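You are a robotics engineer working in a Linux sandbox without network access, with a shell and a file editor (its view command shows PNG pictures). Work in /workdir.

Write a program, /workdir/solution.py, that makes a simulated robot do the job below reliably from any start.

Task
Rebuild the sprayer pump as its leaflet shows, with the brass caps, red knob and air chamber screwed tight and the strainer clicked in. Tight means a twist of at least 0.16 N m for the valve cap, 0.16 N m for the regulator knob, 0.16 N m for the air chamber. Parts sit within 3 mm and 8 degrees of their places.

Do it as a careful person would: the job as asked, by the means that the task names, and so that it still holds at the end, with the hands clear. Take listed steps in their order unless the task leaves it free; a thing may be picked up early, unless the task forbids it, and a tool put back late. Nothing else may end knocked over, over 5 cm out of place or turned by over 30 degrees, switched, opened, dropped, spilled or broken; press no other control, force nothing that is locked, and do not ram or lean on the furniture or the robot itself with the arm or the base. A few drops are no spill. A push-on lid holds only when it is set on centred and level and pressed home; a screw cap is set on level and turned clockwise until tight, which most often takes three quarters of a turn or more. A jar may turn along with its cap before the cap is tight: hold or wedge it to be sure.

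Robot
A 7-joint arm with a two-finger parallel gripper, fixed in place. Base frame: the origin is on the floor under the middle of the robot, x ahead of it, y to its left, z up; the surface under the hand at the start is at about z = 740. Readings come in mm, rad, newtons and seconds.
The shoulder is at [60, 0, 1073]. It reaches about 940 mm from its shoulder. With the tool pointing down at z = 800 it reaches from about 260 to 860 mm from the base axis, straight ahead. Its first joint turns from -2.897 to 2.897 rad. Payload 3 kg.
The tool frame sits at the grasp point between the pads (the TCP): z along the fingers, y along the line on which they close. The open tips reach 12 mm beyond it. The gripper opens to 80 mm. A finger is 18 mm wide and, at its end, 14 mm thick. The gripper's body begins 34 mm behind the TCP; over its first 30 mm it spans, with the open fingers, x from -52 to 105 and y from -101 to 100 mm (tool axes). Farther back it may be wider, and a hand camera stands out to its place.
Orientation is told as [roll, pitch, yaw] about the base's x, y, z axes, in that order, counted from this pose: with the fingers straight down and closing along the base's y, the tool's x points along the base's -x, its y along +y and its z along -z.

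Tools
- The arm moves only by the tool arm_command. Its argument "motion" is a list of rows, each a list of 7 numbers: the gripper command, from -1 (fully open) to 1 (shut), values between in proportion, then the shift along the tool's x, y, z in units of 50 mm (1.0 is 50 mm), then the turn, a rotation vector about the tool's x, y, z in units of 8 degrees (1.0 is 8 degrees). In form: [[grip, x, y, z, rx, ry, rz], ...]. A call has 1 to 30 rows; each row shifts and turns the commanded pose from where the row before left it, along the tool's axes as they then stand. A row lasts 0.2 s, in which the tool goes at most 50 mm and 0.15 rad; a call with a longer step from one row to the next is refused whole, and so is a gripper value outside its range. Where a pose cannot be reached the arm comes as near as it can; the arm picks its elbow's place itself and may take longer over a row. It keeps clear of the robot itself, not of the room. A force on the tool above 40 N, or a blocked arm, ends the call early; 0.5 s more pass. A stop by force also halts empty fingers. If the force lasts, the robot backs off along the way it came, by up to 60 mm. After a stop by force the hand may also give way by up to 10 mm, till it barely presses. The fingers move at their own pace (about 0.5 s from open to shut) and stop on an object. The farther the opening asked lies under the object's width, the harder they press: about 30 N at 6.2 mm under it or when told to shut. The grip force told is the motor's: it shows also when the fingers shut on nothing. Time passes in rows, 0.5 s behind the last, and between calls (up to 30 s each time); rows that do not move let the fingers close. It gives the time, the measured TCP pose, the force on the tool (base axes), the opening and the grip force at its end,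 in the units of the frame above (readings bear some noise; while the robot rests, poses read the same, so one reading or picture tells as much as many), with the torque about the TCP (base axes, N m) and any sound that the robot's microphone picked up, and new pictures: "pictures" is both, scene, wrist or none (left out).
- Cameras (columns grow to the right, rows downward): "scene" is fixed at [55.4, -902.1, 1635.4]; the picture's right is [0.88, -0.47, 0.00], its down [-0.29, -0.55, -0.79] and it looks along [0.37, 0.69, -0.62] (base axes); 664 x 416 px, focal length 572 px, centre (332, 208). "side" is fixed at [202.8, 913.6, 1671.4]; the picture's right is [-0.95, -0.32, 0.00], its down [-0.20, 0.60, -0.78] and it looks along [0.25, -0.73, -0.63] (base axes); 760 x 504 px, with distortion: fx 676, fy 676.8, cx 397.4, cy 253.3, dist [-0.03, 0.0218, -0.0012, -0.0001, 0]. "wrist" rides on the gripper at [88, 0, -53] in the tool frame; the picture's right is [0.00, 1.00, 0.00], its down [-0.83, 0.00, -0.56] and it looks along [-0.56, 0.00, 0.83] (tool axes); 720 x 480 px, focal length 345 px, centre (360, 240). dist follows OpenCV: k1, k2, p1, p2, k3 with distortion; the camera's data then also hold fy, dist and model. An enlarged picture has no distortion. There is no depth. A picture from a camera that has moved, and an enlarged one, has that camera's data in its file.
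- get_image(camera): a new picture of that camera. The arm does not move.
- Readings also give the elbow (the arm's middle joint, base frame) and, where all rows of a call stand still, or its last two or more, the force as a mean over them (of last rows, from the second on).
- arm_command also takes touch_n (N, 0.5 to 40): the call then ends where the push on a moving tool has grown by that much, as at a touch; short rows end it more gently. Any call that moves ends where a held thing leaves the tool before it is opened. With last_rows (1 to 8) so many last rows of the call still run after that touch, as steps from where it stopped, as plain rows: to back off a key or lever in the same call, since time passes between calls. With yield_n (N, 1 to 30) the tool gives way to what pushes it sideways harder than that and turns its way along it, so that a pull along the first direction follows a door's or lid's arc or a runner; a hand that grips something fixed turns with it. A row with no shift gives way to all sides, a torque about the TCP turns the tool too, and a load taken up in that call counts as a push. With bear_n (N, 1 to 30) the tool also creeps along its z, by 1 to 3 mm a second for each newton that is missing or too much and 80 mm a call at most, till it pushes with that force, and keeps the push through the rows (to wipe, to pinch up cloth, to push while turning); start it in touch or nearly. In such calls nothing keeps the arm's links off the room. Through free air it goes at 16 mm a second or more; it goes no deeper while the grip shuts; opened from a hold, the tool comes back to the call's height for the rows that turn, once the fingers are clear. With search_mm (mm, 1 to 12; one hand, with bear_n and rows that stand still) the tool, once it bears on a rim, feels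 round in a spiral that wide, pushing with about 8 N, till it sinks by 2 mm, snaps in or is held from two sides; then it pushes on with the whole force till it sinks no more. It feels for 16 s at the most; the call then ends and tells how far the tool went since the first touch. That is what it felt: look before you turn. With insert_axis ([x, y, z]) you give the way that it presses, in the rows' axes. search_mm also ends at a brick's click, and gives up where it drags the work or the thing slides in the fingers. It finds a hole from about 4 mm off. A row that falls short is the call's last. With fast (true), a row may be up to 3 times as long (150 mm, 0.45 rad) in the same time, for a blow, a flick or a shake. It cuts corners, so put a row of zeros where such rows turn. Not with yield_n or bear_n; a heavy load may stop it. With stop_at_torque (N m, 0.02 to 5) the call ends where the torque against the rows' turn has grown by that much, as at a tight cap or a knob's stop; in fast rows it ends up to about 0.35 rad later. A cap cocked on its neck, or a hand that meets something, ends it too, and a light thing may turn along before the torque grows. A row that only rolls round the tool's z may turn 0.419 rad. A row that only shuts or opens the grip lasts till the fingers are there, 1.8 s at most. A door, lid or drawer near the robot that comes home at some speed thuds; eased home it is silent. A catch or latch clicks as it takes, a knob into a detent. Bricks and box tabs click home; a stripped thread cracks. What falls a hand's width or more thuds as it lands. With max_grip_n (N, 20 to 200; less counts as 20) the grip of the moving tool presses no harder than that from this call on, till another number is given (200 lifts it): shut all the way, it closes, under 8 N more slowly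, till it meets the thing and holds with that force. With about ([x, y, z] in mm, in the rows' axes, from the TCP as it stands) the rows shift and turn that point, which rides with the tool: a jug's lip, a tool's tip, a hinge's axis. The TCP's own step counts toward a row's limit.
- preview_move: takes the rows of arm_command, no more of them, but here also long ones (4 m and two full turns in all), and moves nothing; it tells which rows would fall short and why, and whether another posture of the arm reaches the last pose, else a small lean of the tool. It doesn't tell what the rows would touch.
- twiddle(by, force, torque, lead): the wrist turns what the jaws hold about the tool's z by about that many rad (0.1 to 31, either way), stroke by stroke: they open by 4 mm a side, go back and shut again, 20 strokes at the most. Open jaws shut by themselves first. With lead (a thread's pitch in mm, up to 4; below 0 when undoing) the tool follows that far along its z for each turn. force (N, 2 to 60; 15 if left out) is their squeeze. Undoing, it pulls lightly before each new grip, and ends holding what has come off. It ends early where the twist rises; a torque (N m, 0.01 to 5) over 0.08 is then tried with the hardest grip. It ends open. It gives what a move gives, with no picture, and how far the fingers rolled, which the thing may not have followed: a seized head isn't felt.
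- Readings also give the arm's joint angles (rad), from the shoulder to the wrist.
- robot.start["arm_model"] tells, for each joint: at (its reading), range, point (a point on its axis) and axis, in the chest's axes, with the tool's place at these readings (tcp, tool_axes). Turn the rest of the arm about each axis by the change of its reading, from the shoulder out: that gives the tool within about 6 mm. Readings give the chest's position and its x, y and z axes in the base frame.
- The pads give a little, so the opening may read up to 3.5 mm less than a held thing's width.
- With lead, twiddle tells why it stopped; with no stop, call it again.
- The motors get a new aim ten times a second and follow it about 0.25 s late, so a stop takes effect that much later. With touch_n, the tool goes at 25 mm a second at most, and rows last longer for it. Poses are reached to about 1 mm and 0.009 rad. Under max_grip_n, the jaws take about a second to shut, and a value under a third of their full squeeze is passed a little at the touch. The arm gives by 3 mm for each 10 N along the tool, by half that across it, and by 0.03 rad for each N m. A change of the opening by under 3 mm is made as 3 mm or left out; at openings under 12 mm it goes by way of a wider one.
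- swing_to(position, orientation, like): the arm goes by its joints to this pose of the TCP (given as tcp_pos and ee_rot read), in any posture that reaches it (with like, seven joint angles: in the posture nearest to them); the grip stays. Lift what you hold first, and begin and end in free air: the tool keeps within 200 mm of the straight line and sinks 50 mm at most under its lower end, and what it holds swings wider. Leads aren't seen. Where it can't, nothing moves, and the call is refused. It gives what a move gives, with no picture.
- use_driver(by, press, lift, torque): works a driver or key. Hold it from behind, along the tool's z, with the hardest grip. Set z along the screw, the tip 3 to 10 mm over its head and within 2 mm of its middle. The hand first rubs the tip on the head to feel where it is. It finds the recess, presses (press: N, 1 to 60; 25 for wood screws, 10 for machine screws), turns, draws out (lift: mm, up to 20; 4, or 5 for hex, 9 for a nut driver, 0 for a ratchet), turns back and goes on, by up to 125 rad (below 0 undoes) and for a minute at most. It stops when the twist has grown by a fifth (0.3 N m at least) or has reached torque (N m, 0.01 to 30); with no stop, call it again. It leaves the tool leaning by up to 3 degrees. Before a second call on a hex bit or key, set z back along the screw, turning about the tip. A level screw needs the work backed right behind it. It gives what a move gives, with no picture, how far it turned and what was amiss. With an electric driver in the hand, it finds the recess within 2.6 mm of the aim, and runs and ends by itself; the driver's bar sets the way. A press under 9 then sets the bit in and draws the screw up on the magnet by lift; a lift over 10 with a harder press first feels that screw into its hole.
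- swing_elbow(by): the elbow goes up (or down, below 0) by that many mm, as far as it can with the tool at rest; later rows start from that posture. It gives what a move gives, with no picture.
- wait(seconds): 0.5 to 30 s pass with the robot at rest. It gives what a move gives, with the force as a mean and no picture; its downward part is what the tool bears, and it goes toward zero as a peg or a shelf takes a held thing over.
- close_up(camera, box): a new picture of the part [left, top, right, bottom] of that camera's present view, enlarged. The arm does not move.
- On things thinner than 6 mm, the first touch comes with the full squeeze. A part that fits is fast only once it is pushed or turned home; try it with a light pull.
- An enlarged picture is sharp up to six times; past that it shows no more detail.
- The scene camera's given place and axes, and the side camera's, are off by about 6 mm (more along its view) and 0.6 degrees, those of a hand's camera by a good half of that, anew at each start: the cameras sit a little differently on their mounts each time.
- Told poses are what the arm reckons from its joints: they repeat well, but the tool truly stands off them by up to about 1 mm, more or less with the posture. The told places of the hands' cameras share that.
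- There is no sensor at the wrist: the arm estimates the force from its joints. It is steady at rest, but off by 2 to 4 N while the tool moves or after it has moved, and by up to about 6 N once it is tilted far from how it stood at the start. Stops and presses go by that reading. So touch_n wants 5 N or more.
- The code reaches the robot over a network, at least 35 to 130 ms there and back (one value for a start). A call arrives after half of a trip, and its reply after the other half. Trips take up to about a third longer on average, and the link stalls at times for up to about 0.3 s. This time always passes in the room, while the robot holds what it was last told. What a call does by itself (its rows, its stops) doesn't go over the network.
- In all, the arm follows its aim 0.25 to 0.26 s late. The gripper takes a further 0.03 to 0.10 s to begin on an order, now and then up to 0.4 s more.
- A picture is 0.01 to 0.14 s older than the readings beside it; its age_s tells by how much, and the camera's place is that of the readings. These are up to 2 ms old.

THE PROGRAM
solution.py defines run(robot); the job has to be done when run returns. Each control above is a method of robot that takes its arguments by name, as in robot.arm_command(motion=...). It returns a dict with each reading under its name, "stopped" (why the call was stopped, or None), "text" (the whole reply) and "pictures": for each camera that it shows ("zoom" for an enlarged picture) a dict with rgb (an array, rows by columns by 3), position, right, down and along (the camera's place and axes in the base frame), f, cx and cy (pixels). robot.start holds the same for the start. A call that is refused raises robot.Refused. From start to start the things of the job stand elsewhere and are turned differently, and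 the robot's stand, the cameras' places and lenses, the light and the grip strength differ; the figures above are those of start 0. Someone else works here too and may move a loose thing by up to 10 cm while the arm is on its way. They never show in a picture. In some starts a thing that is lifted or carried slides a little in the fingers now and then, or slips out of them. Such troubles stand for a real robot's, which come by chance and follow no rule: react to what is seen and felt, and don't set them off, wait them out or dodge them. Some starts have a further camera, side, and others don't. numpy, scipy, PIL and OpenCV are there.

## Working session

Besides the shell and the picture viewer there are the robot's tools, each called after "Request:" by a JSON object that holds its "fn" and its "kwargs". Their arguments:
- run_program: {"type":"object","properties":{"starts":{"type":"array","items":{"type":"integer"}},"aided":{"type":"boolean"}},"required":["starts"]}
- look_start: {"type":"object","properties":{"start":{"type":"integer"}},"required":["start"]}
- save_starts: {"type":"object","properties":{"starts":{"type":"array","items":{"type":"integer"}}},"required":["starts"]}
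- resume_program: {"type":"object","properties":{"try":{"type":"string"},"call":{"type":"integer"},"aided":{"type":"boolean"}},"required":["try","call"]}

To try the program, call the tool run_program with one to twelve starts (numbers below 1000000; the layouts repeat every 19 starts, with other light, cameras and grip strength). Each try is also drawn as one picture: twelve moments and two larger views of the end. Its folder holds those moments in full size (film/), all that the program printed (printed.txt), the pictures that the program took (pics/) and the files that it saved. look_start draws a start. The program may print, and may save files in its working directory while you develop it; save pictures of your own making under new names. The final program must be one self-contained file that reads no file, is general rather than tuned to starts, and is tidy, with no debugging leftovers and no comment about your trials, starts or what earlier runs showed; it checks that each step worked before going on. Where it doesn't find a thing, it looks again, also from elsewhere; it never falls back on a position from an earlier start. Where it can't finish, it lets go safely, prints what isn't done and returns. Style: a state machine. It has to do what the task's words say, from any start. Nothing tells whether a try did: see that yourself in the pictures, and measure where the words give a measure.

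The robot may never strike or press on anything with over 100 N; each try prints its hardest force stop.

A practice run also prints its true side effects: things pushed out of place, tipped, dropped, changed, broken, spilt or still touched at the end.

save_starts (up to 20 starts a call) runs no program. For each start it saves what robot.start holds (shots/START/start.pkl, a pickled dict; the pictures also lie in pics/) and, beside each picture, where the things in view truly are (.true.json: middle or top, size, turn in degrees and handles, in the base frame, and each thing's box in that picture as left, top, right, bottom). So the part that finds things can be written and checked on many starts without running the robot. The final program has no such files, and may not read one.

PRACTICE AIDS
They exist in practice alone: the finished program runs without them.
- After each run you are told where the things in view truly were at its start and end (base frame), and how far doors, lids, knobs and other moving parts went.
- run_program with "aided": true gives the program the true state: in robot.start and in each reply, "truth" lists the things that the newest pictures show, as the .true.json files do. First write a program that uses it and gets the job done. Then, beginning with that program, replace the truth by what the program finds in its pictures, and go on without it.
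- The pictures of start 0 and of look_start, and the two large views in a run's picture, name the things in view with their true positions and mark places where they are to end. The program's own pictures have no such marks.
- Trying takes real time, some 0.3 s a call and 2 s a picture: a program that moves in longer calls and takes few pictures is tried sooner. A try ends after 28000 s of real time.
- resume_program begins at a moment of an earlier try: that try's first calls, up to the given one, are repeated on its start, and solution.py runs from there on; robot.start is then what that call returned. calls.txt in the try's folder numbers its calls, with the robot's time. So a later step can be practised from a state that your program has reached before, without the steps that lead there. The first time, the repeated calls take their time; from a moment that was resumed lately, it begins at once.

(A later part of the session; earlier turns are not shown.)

View /workdir/pics/a.png

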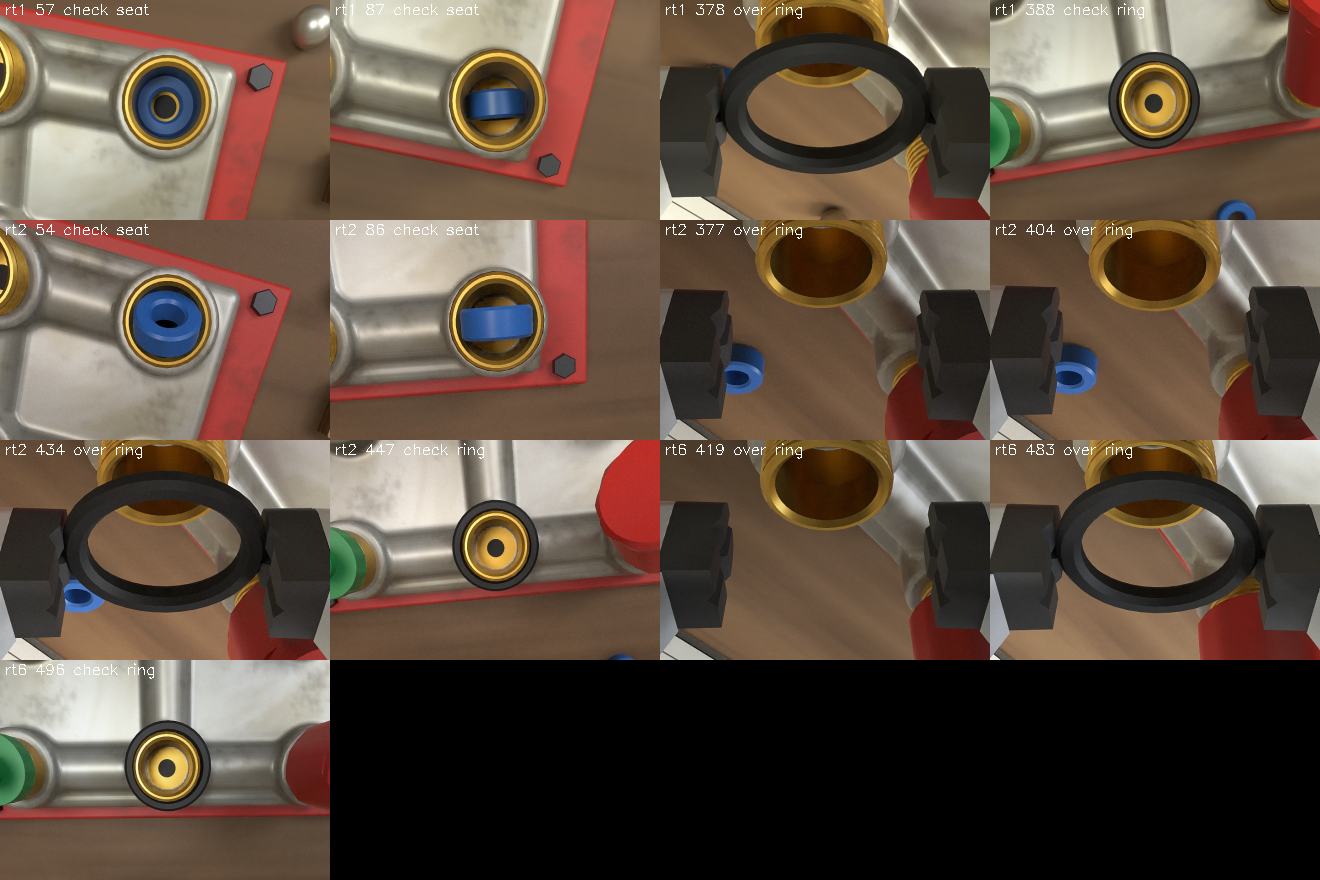

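```bash
cd /workdir; wc -l src/*.py; cat build.sh
```

```text
   95 src/10_core.py
  170 src/20_arm.py
   79 src/30_view.py
  128 src/35_parts.py
  122 src/40_pump.py
  312 src/45_station.py
  104 src/50_bench.py
  260 src/60_plan.py
  414 src/70_job.py
 1684 total
#!/bin/bash
cd /workdir; cat src/*.py > dev/lib.py; cat dev/lib.py "$@" > solution.py
```

```bash
cd /workdir; cat src/70_job.py
```

```text
# ------------------------------------------------------------------------------------- the job

VALVES = ("valve 1", "valve 2", "valve 3")
STEPS = ([(kind, port) for kind in (SEAT, BALL) for port in (*VALVES, "regulator")]
         + [(kind, port) for kind in (CAGE, CAP) for port in VALVES]
         + [(PLUNGER, "regulator"), (SPRING, "regulator"), (KNOB, "regulator"), (STRAINER, "inlet"),
            (RING, "chamber"), (CHAMBER, "chamber")])
# The height of each kind's foot over the table once it is fitted.
HOME = {SEAT: 22.2, BALL: 28.3, CAGE: 31.2, CAP: 35.0, PLUNGER: 43.8, SPRING: 54.3, KNOB: 42.0, STRAINER: 26.3,
        RING: 36.0, CHAMBER: 39.0}
# The height of the foot at which the hand stops, for the kinds that are then turned, pressed or dropped home.
SET_ON = {CAP: 40.0, KNOB: 48.0, CHAMBER: 44.3, STRAINER: 27.3, RING: 40.0}
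SCREWED = (CAP, KNOB, CHAMBER)
# What a sunken part shows from above once it is home: circles of (colour, height, radius, whether they have it).
MARKS = {SEAT: (("blue", 9.0, 7.5, True), ("blue", 9.0, 9.5, True), ("blue", 9.0, 3.0, False)),
         BALL: (("steel", 16.0, 2.5, True), ("black", 16.0, 2.0, False)),
         RING: (("black", 4.0, 17.7, True), ("black", 11.0, 13.0, False))}
TIGHT = 0.25            # N m; half again as much as is asked for
PATIENCE = 8            # setbacks in one step before the job is given up
# Camera places (pump's frame), yaws and pitches.
PORT_VIEWS = (((-70.0, 0.0, 200.0), 0.0, 0.0), ((20.0, -75.0, 240.0), 1.5, 0.5), ((-10.0, 0.0, 290.0), 0.0, 0.3),
              ((20.0, 75.0, 240.0), -1.5, 0.5))
TABLE_VIEWS = ([((-5.0, y, 330.0), 0.0, 0.0) for y in (300.0, 20.0, -270.0)]
               + [((-200.0, y, 380.0), 0.0, 0.38) for y in (-270.0, 20.0, 300.0)])
FURTHER_VIEWS = ([((x, y, 260.0), 1.57, 0.45) for x, y in ((-120.0, 330.0), (60.0, 330.0), (60.0, 130.0), (-120.0, 130.0))]
                 + [((x, y, 260.0), 1.57, 0.45) for x, y in ((-120.0, -90.0), (60.0, -90.0), (60.0, -330.0), (-120.0, -330.0))]
                 + [((-280.0, y, 300.0), 0.0, 0.45) for y in (-400.0, -130.0, 150.0)])


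class State(Enum):
    FIND_PUMP = auto()      # locates the pump and calibrates the hand camera on its ports
    SURVEY = auto()         # looks the table over for the loose parts
    CHOOSE = auto()         # picks out the part to take next
    EXAMINE = auto()        # measures it from close by
    PICK = auto()           # takes it
    PUT_DOWN = auto()       # stands it up, or puts it where it is easier to get at
    INSERT = auto()         # brings it to its port
    SCREW = auto()          # turns it tight
    PRESS = auto()          # pushes it till it clicks
    CHECK = auto()          # makes sure that it is home
    RECOVER = auto()        # gets the hand clear after a setback
    LEAVE = auto()          # lets go and goes up
    END = auto()


class Job:
    """The state machine: each state is a method that gives the next state."""

    def __init__(self, robot):
        self.robot, self.arm, self.kinematics = robot, Arm(robot), Kinematics(robot.start)
        self.mount, self.cast = np.zeros(6), View(robot.start["pictures"]["wrist"]).colour_cast()
        self.bench = self.planner = None
        self.calibrated = self.surveyed = False
        self.todo, self.setbacks = list(STEPS), 0
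        self.part = self.grasp = None       # the part in question and how it is taken
        self.in_the_way = False             # whether it is only moved to get at another one
        self.held = None                    # the same part in the tool's frame, while it is in the hand
        self.lost_at = None                 # where to look first for a part that has gone

    def run(self):
        state = State.FIND_PUMP
        while state is not State.END:
            try:
                state = getattr(self, state.name.lower())()
            except (Trouble, self.robot.Refused) as trouble:
                print(f"{state.name.lower()}: {trouble}")
                self.arm.take_stock()
                self.setbacks += 1
                state = State.END if state is State.LEAVE else State.RECOVER
            if self.setbacks > PATIENCE and state not in (State.LEAVE, State.END):
                state = State.LEAVE
        for kind, port in self.todo:
            print(f"not done: the {kind.name} at the {port} port")

    # ---- looking and moving

    def picture(self):
        return View(self.robot.get_image(camera="wrist")["pictures"]["wrist"], self.mount, self.cast)

    def zoom(self, points, margin=0.0):
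        """An enlarged picture of some points and what lies within a margin round them."""
        eye = self.arm.pos + self.arm.axes @ (CAMERA_AT + CAMERA_AXES @ self.mount[:3])
        seen = (points - eye) @ self.arm.axes @ CAMERA_AXES
        wide = self.robot.start["pictures"]["wrist"]
        pixels = (wide["cx"], wide["cy"]) + wide["f"] * seen[:, :2] / seen[:, 2:]
        pad, size = wide["f"] * margin / seen[:, 2].mean(), np.array(np.shape(wide["rgb"])[1::-1])
        low = np.clip(pixels.min(axis=0) - pad, 0, size - 40)
        high = np.clip(pixels.max(axis=0) + pad, low + 40, size)
        reply = self.robot.close_up(camera="wrist", box=[int(v) for v in (*low, *high)])
        return View(reply["pictures"]["zoom"], self.mount, self.cast)

    def sight_of(self, part, margin):
        return self.bench.sight(self.zoom(part.points(), margin), self.arm.opening)

    def travel(self, goal, opening=None, rest=2):
        """Goes to a pose over everything in the way."""
        arm = self.arm
        poses = self.planner.route(arm.aim, goal, max(arm.opening, opening or 0.0), self.held)
        if poses is None:
            raise Trouble("there is no free way")
        step = 45.0 if self.held is None else 30.0
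        if poses[0][2] > arm.aim[2] + 1.0:
            arm.follow(poses[0], step=20.0)
        arm.width = arm.width if opening is None else opening
        if poses[-1][2] > goal[2] + 1.0:
            arm.follow(*poses, step=step, rest=1)
            arm.follow(goal, step=15.0, rest=rest)
        else:
            arm.follow(*poses, goal, step=step, rest=rest)

    def look_at(self, spot, height, yaw=None):
        """Takes the camera over a spot, and there lets the arm regain its usual posture."""
        arm = self.arm
        yaw = bearing(spot) + np.clip(arm.aim[3] - bearing(spot), -1.6, 3.2) if yaw is None else yaw
        self.travel(self.planner.look_pose(spot, yaw, 60.0, height), 60.0)
        posture = self.kinematics.solve(arm.aim)
        if posture is not None and abs(posture - arm.joints).max() > 0.35:
            arm.anchor(posture)

    def hover(self, eye, yaw, pitch):
        """Takes the camera to a place high over the table, drawn in as far as the reach demands."""
        pump = self.bench.pump
        pose = camera_pose(pump.place(eye), pump.heading + yaw, pitch)
        for _ in range(20):
            if self.kinematics.solve(pose + (*level(bearing(pose)) * 15.0, 0.0, 0.0)) is not None:
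                break
            pose[:3] -= 10.0 * level(bearing(pose))
        self.travel(pose, 80.0)

    def carried(self):
        """The held part, in the base frame."""
        return in_room(self.held, self.arm.pos, self.arm.axes)

    def release(self, width):
        """Lets the held part go and rises clear of it."""
        arm, top = self.arm, self.carried().points()[:, 2].max()
        arm.open(width)
        self.held = None
        arm.rise(max(top + TIP + 8.0 - arm.pos[2], 8.0))

    def fitted_part(self):
        """The part of the present step, where it is to end."""
        kind, port = self.todo[0]
        return Part.resting(kind, self.bench.pump.rim(port), UP, self.bench.pump.origin[2] + HOME[kind])

    # ---- finding things

    def find_pump(self):
        arm = self.arm
        arm.rise(max(1080.0 - arm.aim[2], 1.0), step=30.0)
        arm.anchor()
        views = [View(self.robot.start["pictures"][camera]) for camera in ("wrist", "scene")]
        if self.setbacks:
            side = (0.0, 0.5, -0.5)[self.setbacks % 3]
            arm.follow(make_pose(at_height(level(side) * 520.0, 1120.0), side), rest=2)
            views = [self.picture(), View(self.robot.get_image(camera="scene")["pictures"]["scene"])]
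        _, pump = max(map(spot_pump, views), key=lambda found: found[0])
        if pump is None:
            raise Trouble("the pump is not in sight")
        self.bench = Bench(pump)
        self.planner, views = Planner(self.kinematics, self.bench), []
        for eye, yaw, pitch in PORT_VIEWS:
            self.hover(eye, yaw, pitch)
            views.append(self.zoom(pump.place(corners((-65.0, -105.0, 20.0), (65.0, 105.0, 55.0)))))
        pump, mount, agree = calibrate(views, pump)
        if agree < 0.7:
            raise Trouble("the pump's ports are not where they seemed")
        self.bench.pump, self.mount, self.calibrated, self.setbacks = pump, mount, True, 0
        return State.SURVEY

    def survey(self):
        """Looks where a part was lost, then over the table, then from other sides, till no part is missing."""
        bench, places = self.bench, TABLE_VIEWS + FURTHER_VIEWS
        if not self.surveyed:
            views = []
            for place in TABLE_VIEWS:
                self.hover(*place)
                views.append(self.picture())
            bench.leaflet = Leaflet.find([Sight(view, 80.0) for view in views[:3]], bench.pump)
            for view in views:
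                bench.update(bench.sight(view, 80.0))
            self.surveyed, places = True, FURTHER_VIEWS
        if self.lost_at is not None:
            spot, self.lost_at = at_height(self.lost_at, bench.pump.origin[2]), None
            self.look_at(spot, 280.0)
            bench.update(bench.sight(self.picture(), 60.0))
        for place in places:
            if not bench.missing():
                break
            self.hover(*place)
            bench.update(bench.sight(self.picture(), 80.0))
        return State.CHOOSE

    def choose(self):
        """Takes on the easiest part of the kind that is due, or else something that is in its way."""
        if not self.todo:
            return State.LEAVE
        kind, _ = self.todo[0]
        stock = self.bench.stock(kind)
        if not stock:
            self.bench.refuted = []
            self.setbacks += 2
            raise Trouble(f"no {kind.name} is in sight")
        options = [(grasp, part) for part in stock if (grasp := self.planner.grasp(part))]
        self.in_the_way = not options
        if not options:
            blockers = [blocker for part in stock for blocker in self.planner.blockers(part)]
            options = [(grasp, part) for part in blockers if (grasp := self.planner.grasp(part, shift_only=True))]
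        if not options:
            self.grasp, self.part = None, stock[0]
            self.setbacks += 1
            print(f"no {kind.name} seems within reach")
            return State.EXAMINE
        self.grasp, self.part = max(options, key=lambda o: (o[0].purpose is Purpose.FIT, o[0].merit + o[1].trust))
        return State.EXAMINE

    def examine(self):
        """Looks at the chosen part and its neighbours from close by, and plans the grasp anew."""
        bench, guess, yaw = self.bench, self.part, self.grasp and self.grasp.pose[3]
        self.look_at(guess.centre, 180.0, yaw)
        bench.update(bench.sight(self.picture(), self.arm.opening))
        found = find_parts(self.sight_of(guess, 22.0), bench.floor_at)
        found = [part for part in found if part.match > 0.4 and overlap(part, guess)]
        bench.swap([part for part in bench.loose if overlap(part, guess)])
        if not found:
            print(f"the {guess.kind.name} is not where it was")
            bench.refuted.append(guess)
            self.lost_at = guess.centre if guess.kind in bench.missing() else None
            self.setbacks += 0.5
            return State.SURVEY
        self.part = replace(found[0], trust=found[0].match * 1.5)
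        bench.swap([], [self.part])
        if self.part.kind is not guess.kind:
            self.setbacks += 0.5
            return State.SURVEY
        self.grasp = self.planner.grasp(self.part, yaw, self.in_the_way)
        return State.PICK if self.grasp else State.CHOOSE

    # ---- handling a part

    def pick(self):
        arm, bench, part, grasp = self.arm, self.bench, self.part, self.grasp
        clear = bench.terrain(4.0).shortfall(placed(hand_points(grasp.opening), grasp.pose))
        above = max(clear, part.points()[:, 2].max() - grasp.pose[2] + TIP + 6.0)
        self.travel(raised(grasp.pose, above), grasp.opening)
        sight = self.sight_of(part, 12.0)
        self.note("pre", sight)
        if has_moved(part, sight):
            print(f"the {part.kind.name} has been moved")
            self.setbacks += 0.5
            return State.EXAMINE
        if arm.lower(grasp.pose[2] + 2.0, 9.0, 5.0):
            raise Trouble("the fingers have met something")
        arm.rise(-2.0, rest=1)
        arm.settle(grasp.pose[:3], 0.4)
        if part.kind is RING:
            arm.open(RING_GRIP)
        elif not arm.close(grasp.span):
            raise Trouble(f"the fingers hold no {part.kind.name}")
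        self.held = in_hand(part, arm.pos, arm.axes)
        self.held.centre[1] = 0.0
        bench.swap([part])
        arm.rise(12.0, step=6.0)
        return State.INSERT if grasp.purpose is Purpose.FIT else State.PUT_DOWN

    def put_down(self):
        arm = self.arm
        pose = self.planner.put_down(self.held, self.grasp.purpose, arm.aim)
        self.travel(raised(pose, 10.0))
        self.note("down")
        arm.lower(pose[2] - 0.5, 6.0, 1.5)
        part = self.carried()
        axis = UP if self.grasp.purpose is Purpose.STAND else part.axis
        self.release(self.grasp.opening + 2.0)
        self.bench.swap([], [replace(Part.resting(part.kind, part.centre, axis, self.bench.pump.origin[2]), trust=1.0)])
        self.setbacks += 0.5
        return State.CHOOSE

    def insert(self):
        arm, bench, (kind, port) = self.arm, self.bench, self.todo[0]
        rim, floor, reach = bench.pump.rim(port), bench.pump.origin[2], self.held.at(0.0)[2]
        entry = max([rim[2]] + [part.at(part.kind.height)[2] for part in bench.fitted if apart(part.centre, rim) < 10.0])
        foot = floor + SET_ON.get(kind, HOME[kind])
        if kind in (SEAT, BALL, CAGE):
            foot = max(foot, rim[2] + 1.0 + TIP - reach)        # the fingertips stay over the rim
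        pose = self.planner.stance(self.held, at_height(rim, foot), self.grasp.span, arm.aim[3])
        self.travel(raised(pose, entry - foot + 13.0), rest=1)
        self.note("over")
        if kind is RING and self.sight_of(self.carried(), 8.0).colour_share(self.carried()) < 0.4:
            raise Trouble("the ring is not in the fingers")
        pose = self.spoil(pose)
        arm.heard = ""
        stuck = arm.lower(pose[2] + entry - foot + 2.0, 9.0, 4.0)
        if not stuck:
            arm.follow(arm.aim, rest=1)
            arm.settle(raised(pose, entry - foot + 1.5)[:3], 0.25)
            deeper = 3.0 if kind in (*SCREWED, STRAINER) else 0.0
            stuck = arm.lower(pose[2] - deeper, 10.0, 1.5) and arm.pos[2] > pose[2] + 1.5
        self.note(f"in stuck {stuck} high {arm.pos[2] - pose[2]:.1f}")
        if stuck:
            arm.feel_for_hole(10.0, 5.0)
            self.note(f"felt high {arm.pos[2] - pose[2]:.1f} off {(arm.pos - pose[:3])[:2].round(1)}")
        if kind in SCREWED:
            return State.SCREW
        if kind is STRAINER:
            return State.PRESS
        self.release(self.grasp.span + 6.0)
        return State.CHECK

    def screw(self):
        arm, top = self.arm, self.carried().at(self.held.kind.height)[2]
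        self.held, arm.span = None, None
        for _ in range(2):
            reply = arm.read(self.robot.twiddle(by=31.0, force=20.0, torque=TIGHT, lead=2.0))
            self.note("twiddle")
            if reply["stopped"]:
                break
        arm.take_stock()
        self.note("tight")
        arm.open(arm.opening + 4.0)
        arm.rise(top + TIP + 10.0 - arm.pos[2])
        arm.aim[4] = 0.0
        arm.anchor()
        return State.CHECK

    def press(self):
        arm, start = self.arm, self.arm.aim.copy()
        while "snap" not in arm.heard and arm.force[2] < 31.0 and arm.aim[2] > start[2] - 20.0:
            arm.rise(-1.5, rest=2)
        self.note(f"pressed {arm.heard}")
        arm.follow(raised(start, arm.pos[2] - start[2]), step=3.0)
        if "snap" not in arm.heard:
            raise Trouble("the strainer has not clicked")
        self.release(self.grasp.span + 6.0)
        return State.CHECK

    def check(self):
        """Looks down on a sunken part; feels for the top of one that stands out."""
        arm, part = self.arm, self.fitted_part()
        top = part.at(part.kind.height)
        if part.kind in MARKS:
            self.look_at(top, 140.0)
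            self.check_view = self.zoom(part.points(), 30.0)
            home = shows_marks(part, self.check_view)
            self.note(f"check {home}")
        else:
            arm.width = 0.0
            arm.follow(make_pose(top + UP * (arm.aim[2] - top[2]), arm.aim[3]), rest=3)
            touched = arm.lower(top[2] + TIP - 5.0, 6.0, 1.5)
            home = touched and abs(arm.pos[2] - TIP - top[2]) < 2.5
            self.note(f"touch {touched} {arm.pos[2] - TIP - top[2]:.1f}")
            arm.rise(15.0)
            arm.anchor()
        self.bench.fitted.append(part)
        self.todo.pop(0)
        self.setbacks = 0
        return State.CHOOSE

    # ---- setbacks and the end

    def recover(self):
        arm = self.arm
        if not self.calibrated:
            return State.FIND_PUMP
        if arm.holding():
            arm.rise(25.0)
            arm.anchor()
            self.grasp.purpose = Purpose.STAND if self.grasp.purpose is Purpose.STAND else Purpose.SHIFT
            return State.PUT_DOWN
        if self.held is not None:
            self.lost_at = arm.pos
        self.held = None
        arm.open(max(arm.opening + 6.0, 25.0))
        arm.rise(max(self.bench.pump.origin[2] + 130.0 - arm.pos[2], 10.0), step=15.0)
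        arm.anchor(self.kinematics.solve(arm.aim))
        return State.SURVEY

    def leave(self):
        arm = self.arm
        if arm.holding():
            arm.lower(TABLE_Z + TIP, 6.0, 3.0)
        arm.open(arm.opening + 12.0)
        arm.rise(max(TABLE_Z + 200.0 - arm.pos[2], 10.0), step=20.0)
        return State.END

    def note(self, *what):
        pass

    def spoil(self, pose):
        return pose


RING_GRIP = 38.6


def has_moved(part, sight):
    """Whether a sight shows that a part is no longer where it was measured."""
    if sight.shown_share(part) < 0.4:
        return False
    seen, agree = fit_resting(part, [sight])
    shifted = apart(seen.centre, part.centre) > 2.0 or seen.axis @ part.axis < 0.99
    return sight.colour_share(part) < 0.6 or (agree > 0.5 and shifted)


def shows_marks(part, view):
    like = likeness(view)
    shares = [np.mean((sample(like[colour], view.project(part.rings([(height, radius)]))) > 0.0) == wanted)
              for colour, height, radius, wanted in MARKS[part.kind]]
    return [round(float(share), 2) for share in shares]


def run(robot):
    Job(robot).run()
```

```bash
cd /workdir; cat src/10_core.py src/20_arm.py src/30_view.py
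```

```text
"""Rebuilds the sprayer pump from its loose parts, in the order of its leaflet.

Lengths are in mm, angles in rad. The tool is always held with its closing axis level, so that
its orientation is a yaw about the vertical and a pitch about that axis (above 0: camera side up).
"""
from dataclasses import dataclass, field, replace
from enum import Enum, auto
from functools import cached_property, lru_cache
from itertools import product

import cv2
import numpy as np
from scipy.ndimage import gaussian_filter1d, map_coordinates
from scipy.optimize import least_squares
from scipy.spatial.transform import Rotation

# ------------------------------------------------------------------------------------ geometry

UP = np.array([0.0, 0.0, 1.0])
TABLE_Z = 740.0
SHOULDER_X = 60.0
YAW_MIDDLE = 0.78                       # the middle of the last joint's range, counted from the arm's bearing
CAMERA_AT = np.array([88.0, 0.0, -53.0])
CAMERA_AXES = np.array([[0.0, -0.827, -0.562], [1.0, 0.0, 0.0], [0.0, -0.562, 0.827]])
TIP = 12.0                              # how far the fingertips reach beyond the TCP


def unit(v):
    return v / np.linalg.norm(v, axis=-1, keepdims=True)


def wrap(angle):
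    return (angle + np.pi) % (2 * np.pi) - np.pi


def level(angle):
    """The level unit vector of a bearing."""
    return np.array([np.cos(angle), np.sin(angle), 0.0])


def turn_z(angle):
    c, s = np.cos(angle), np.sin(angle)
    return np.array([[c, -s, 0.0], [s, c, 0.0], [0.0, 0.0, 1.0]])


def tool_axes(yaw, pitch=0.0):
    c, s = np.cos(pitch), np.sin(pitch)
    return turn_z(yaw) @ np.array([[-c, 0.0, -s], [0.0, 1.0, 0.0], [s, 0.0, -c]])


def bearing(point):
    return np.arctan2(point[1], point[0] - SHOULDER_X)


def at_height(point, z):
    return np.array([point[0], point[1], z], float)


def apart(a, b):
    """The level distance of two points."""
    return float(np.hypot(a[0] - b[0], a[1] - b[1]))


def circle(count):
    angles = np.arange(count) * 2 * np.pi / count
    return np.column_stack([np.cos(angles), np.sin(angles), np.zeros(count)])


def corners(low, high):
    return np.array([(x, y, z) for x in (low[0], high[0]) for y in (low[1], high[1]) for z in (low[2], high[2])], float)


def lattice(low, high, spacing):
    """Points all over the surface of a box."""
    ticks = [np.linspace(a, b, int(np.ceil((b - a) / spacing)) + 1) for a, b in zip(low, high)]
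    points = np.stack(np.meshgrid(*ticks), axis=-1).reshape(-1, 3)
    return points[np.any((points == low) | (points == high), axis=1)]


def make_pose(pos, yaw, pitch=0.0):
    return np.array([*pos, yaw, pitch], float)


def raised(pose, by):
    return pose + (0.0, 0.0, by, 0.0, 0.0)


def camera_pose(eye, yaw, pitch):
    """The pose that puts the hand camera at eye."""
    return make_pose(eye - tool_axes(yaw, pitch) @ CAMERA_AT, yaw, pitch)


class Trouble(Exception):
    """A step did not go as planned."""


# ------------------------------------------------------------------------------------- the arm

class Kinematics:
    """Works out postures from the arm's model, with the elbow up."""

    def __init__(self, start):
        model, chest = start["arm_model"], np.array(start["chest position"], float)
        axes = np.array(start["chest axes"], float)
        self.at, self.limits = np.array(model["at"]), np.array(model["range"]) + (0.06, -0.06)
        self.limits[2:5] = (-1.0, 1.0), (0.62, self.limits[3, 1]), (-1.4, 1.4)  # elbow up and bent, wrist not flipped
        self.points, self.axes = chest + np.array(model["point"]) @ axes, np.array(model["axis"]) @ axes
        self.tcp, self.tool = chest + np.array(model["tcp"]) @ axes, (np.array(model["tool_axes"]) @ axes).T

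    def forward(self, joints):
        """The joints' points and axes, the TCP and the tool's axes."""
        turns = Rotation.from_rotvec(self.axes * (joints - self.at)[:, None]).as_matrix()
        turn, shift, points, axes = np.eye(3), np.zeros(3), [], []
        for point, axis, own in zip(self.points, self.axes, turns):
            points.append(turn @ point + shift)
            axes.append(turn @ axis)
            turn = turn @ own
            shift = points[-1] - turn @ point
        return np.array(points), np.array(axes), turn @ self.tcp + shift, turn @ self.tool

    def too_far(self, pose):
        """A quick test for poses that the stretched arm cannot reach."""
        along = tool_axes(*pose[3:])[:, 2]
        span = pose[:3] - 207.0 * along - self.points[0]
        return np.hypot(span @ along, np.linalg.norm(np.cross(span, along)) - 88.0) > 716.5

    def solve(self, pose, joints=None):
        """The joint angles for a pose, starting from given ones; None if it is out of reach."""
        if joints is None:
            level_tool = make_pose(pose[:3] - 0.25 * apart(pose, self.points[0]) * level(bearing(pose)) + UP * 60.0, pose[3])
            joints = np.array([bearing(pose), 0.3, 0.0, 2.0, 0.0, 0.85, bearing(pose) - pose[3]])
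            for share in (0.0, 0.5):
                joints = self.approach(level_tool + share * (pose - level_tool), joints, 5)[0]
        joints, reached = self.approach(pose, joints, 30)
        return joints if reached else None

    def approach(self, pose, joints, rounds):
        goal = tool_axes(*pose[3:])
        for _ in range(rounds):
            points, axes, tcp, tool = self.forward(joints)
            miss = np.r_[(pose[:3] - tcp) / 300.0, Rotation.from_matrix(goal @ tool.T).as_rotvec()]
            if np.linalg.norm(miss) < 0.002:
                return joints, True
            ease = np.where(np.min(abs(joints[:, None] - self.limits), axis=1) < 1e-6, 0.2, 1.0) * (1, 1, 0.3, 1, 1, 1, 1)
            slopes = np.hstack([np.cross(axes, tcp - points) / 300.0, axes]).T * ease
            step = slopes.T @ np.linalg.solve(slopes @ slopes.T + 1e-4 * np.eye(6), miss) * ease
            joints = np.clip(joints + step / max(1.0, abs(step).max() / 0.35), *self.limits.T)
        return joints, False

    def links(self, joints):
        """Points on the underside of the forearm and the wrist."""
        points, axes, _, _ = self.forward(joints)
        elbow, wrist, head = points[3], points[5], points[6] - axes[6] * ((points[6] - points[5]) @ axes[6])
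        middles = [(wrist + (elbow - wrist) * share, 62.0) for share in (0.0, 0.15, 0.3, 0.5)]
        middles += [(head + axes[6] * along, 52.0) for along in (-15.0, 30.0, 70.0)]
        bowl = np.vstack([circle(12) * np.cos(angle) - UP * np.sin(angle) for angle in (0.0, 0.5, 1.0, 1.4)])
        return np.vstack([middle + radius * bowl for middle, radius in middles])


class Arm:
    """Absolute moves on top of the robot's relative rows.

    aim is the commanded pose, width the commanded opening and span the width of a firmly held part.
    """

    def __init__(self, robot):
        self.robot, self.heard = robot, ""
        self.read(robot.start)
        self.take_stock()
        self.width, self.span = self.opening, None

    def read(self, reply):
        self.reply = reply
        self.pos = np.array(reply["tcp_pos"], float)
        self.axes = Rotation.from_euler("xyz", reply["ee_rot"]).as_matrix() @ tool_axes(0.0)
        self.joints = np.array(reply["joint angles"], float)
        self.opening = reply["opening"]
        self.force = np.array(reply.get("mean force", reply["wrist_force"]), float)
        self.heard += str(reply.get("heard", ""))
        return reply

    def take_stock(self):
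        """Takes the measured pose for the commanded one, after a call that ended who knows where."""
        near = bearing(self.pos) - self.joints[6]
        yaw = near + wrap(np.arctan2(-self.axes[0, 1], self.axes[1, 1]) - near)
        self.aim = make_pose(self.pos, yaw, np.arctan2(self.axes[2, 0], -self.axes[2, 2]))

    def anchor(self, joints=None):
        """Sets the robot's commanded pose to the one counted here, in a given posture. Only in free air."""
        joints = self.joints if joints is None else joints
        self.read(self.robot.swing_to(position=self.aim[:3].tolist(), like=joints.tolist(),
                                      orientation=[0.0, float(self.aim[4]), float(wrap(self.aim[3]))]))

    def row(self, shift=(0.0, 0.0, 0.0), turn=(0.0, 0.0, 0.0)):
        grip = np.clip(1.0 - self.width / 40.0, -1.0, 1.0)
        return [float(v) for v in (grip, *np.divide(shift, 50.0), *np.divide(turn, np.radians(8.0)))]

    def rows_through(self, poses, step):
        rows, last = [], self.aim
        for pose in poses:
            change = pose - last
            count = int(np.ceil(max(np.linalg.norm(change[:3]) / step, np.hypot(*change[3:]) / 0.14, 1e-6)))
            for i in range(count):
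                a, b = last + change * i / count, last + change * (i + 1) / count
                axes = tool_axes(*a[3:])
                turn = Rotation.from_matrix(axes.T @ tool_axes(*b[3:])).as_rotvec()
                rows.append(self.row(axes.T @ (b - a)[:3], turn))
            last = pose
        return rows

    def send(self, rows, **options):
        """Runs rows; gives the reason why they were cut short, if they were."""
        for i in range(0, len(rows), 30):
            stopped = self.read(self.robot.arm_command(motion=rows[i:i + 30], **options))["stopped"]
            if self.span is not None and not self.holding():
                raise Trouble("the part has slipped out of the fingers")
            if "out of reach" in self.reply["text"]:
                raise Trouble("the arm fell short of its goal")
            if stopped:
                return stopped
        return None

    def follow(self, *poses, step=45.0, rest=0):
        """Goes through free air by way of poses, then rests for some rows."""
        stopped = self.send(self.rows_through(poses, step) + [self.row()] * rest)
        self.aim = poses[-1].copy()
        if stopped:
            raise Trouble(stopped)

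    def rise(self, by, step=10.0, rest=0):
        self.follow(raised(self.aim, by), step=step, rest=rest)

    def lower(self, z, touch, step):
        """Goes straight down till the TCP is at a height; tells whether a touch of so many newtons came first."""
        goal = raised(self.aim, z - self.pos[2])
        touched = self.send(self.rows_through([goal], step), touch_n=touch) is not None
        self.aim = raised(goal, self.pos[2] - goal[2]) if touched else goal
        return touched

    def settle(self, pos, within=0.3):
        """Nudges the tool, against the joints' friction, till it stands at pos."""
        for _ in range(4):
            miss = pos - self.pos
            if np.linalg.norm(miss * (1.0, 1.0, 0.5)) < within:
                break
            self.follow(self.aim + (*miss * 0.8, 0.0, 0.0), rest=1)

    def feel_for_hole(self, push, radius):
        """Bears down and feels round for the way in."""
        self.send([self.row()] * 3, bear_n=push, search_mm=radius)
        self.take_stock()

    def open(self, width):
        self.width, self.span = min(width, 80.0), None
        self.send([self.row()])

    def close(self, span):
        """Shuts the fingers firmly on a thing of that width; tells whether they hold such a thing."""
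        self.width = span - 7.0
        self.send([self.row()] * 2)
        self.span = span if span - 4.0 < self.opening < span + 2.0 else None
        return self.span is not None

    def holding(self):
        return self.span is not None and self.opening > self.span - 4.0

# ------------------------------------------------------------------------------------ pictures

WOOD_TINT = np.array([0.24, -0.29])     # log(red / green), log(blue / green) of the table's top


class View:
    """A picture with its camera. mount is the camera's shift and turn from its told pose."""

    def __init__(self, picture, mount=np.zeros(6), cast=np.zeros(2)):
        self.picture, self.cast = picture, cast
        self.rgb = np.asarray(picture["rgb"], np.float32)
        self.height, self.width = self.rgb.shape[:2]
        self.f, self.centre = picture["f"], np.array([picture["cx"], picture["cy"]]) - 0.5
        u, _, vt = np.linalg.svd(np.column_stack([picture[key] for key in ("right", "down", "along")]))
        self.told = u @ vt
        self.remount(mount)

    def remount(self, mount):
        self.eye = self.picture["position"] + self.told @ mount[:3]
        self.axes = self.told @ Rotation.from_rotvec(mount[3:]).as_matrix()

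    def project(self, points):
        seen = (points - self.eye) @ self.axes
        return self.centre + self.f * seen[..., :2] / np.maximum(seen[..., 2:], 1.0)

    def rays(self, pixels):
        flat = (np.asarray(pixels, float) - self.centre) / self.f
        return np.concatenate([flat, np.ones_like(flat[..., :1])], axis=-1) @ self.axes.T

    def on_plane(self, pixels, z):
        rays = self.rays(pixels)
        return self.eye + rays * (z - self.eye[2]) / np.minimum(rays[..., 2:], -1e-3)

    def scale(self, point):
        """Pixels to the millimetre at a point."""
        return self.f / max((point - self.eye) @ self.axes[:, 2], 1.0)

    def shows(self, pixels, margin=2.0):
        return np.all((pixels > margin) & (pixels < np.array([self.width, self.height]) - 1 - margin), axis=-1)

    def tints(self, blur=0.8):
        """Redness, blueness (both without the camera's cast) and brightness of each pixel."""
        logs = np.log(cv2.GaussianBlur(self.rgb, (0, 0), blur) + 8.0)
        return logs[..., 0] - logs[..., 1] - self.cast[0], logs[..., 2] - logs[..., 1] - self.cast[1], logs[..., 1]

    def colour_cast(self):
        red, blue, _ = self.tints()
        wood = (abs(red - WOOD_TINT[0]) < 0.13) & (abs(blue - WOOD_TINT[1]) < 0.18)
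        return self.cast + [np.median(red[wood]), np.median(blue[wood])] - WOOD_TINT


def sample(image, pixels):
    return map_coordinates(image, [pixels[..., 1], pixels[..., 0]], order=1, mode="nearest")


def outward(ring):
    """The outward normals of a closed, convex line of pixels."""
    tangents = np.roll(ring, -1, axis=0) - np.roll(ring, 1, axis=0)
    normals = unit(np.column_stack([tangents[:, 1], -tangents[:, 0]]) + 1e-9)
    return normals * np.sign(np.sum((ring - ring.mean(axis=0)) * normals))


def probe(image, pixels, normals, reach, blur, ridge=False):
    """Finds the steepest rise, or the brightest ridge, within reach along each normal.

    Gives the pixels found and their strength, which is 0 where there is no peak within reach.
    """
    step, pad = 0.25, int(12 * blur)
    offsets = np.arange(-int(reach / step) - pad, int(reach / step) + pad + 1) * step
    profiles = sample(image, pixels[:, None] + normals[:, None] * offsets[:, None])
    response = gaussian_filter1d(profiles, blur / step, axis=1, order=1) * blur / step
    if ridge:
        response = -np.gradient(response, axis=1) * blur / step
    response = response[:, pad:-pad]
    best = response.argmax(axis=1)
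    strength = response.max(axis=1) * ((best > 0) & (best < response.shape[1] - 1))
    return pixels + normals * offsets[pad:-pad][best][:, None], strength
```

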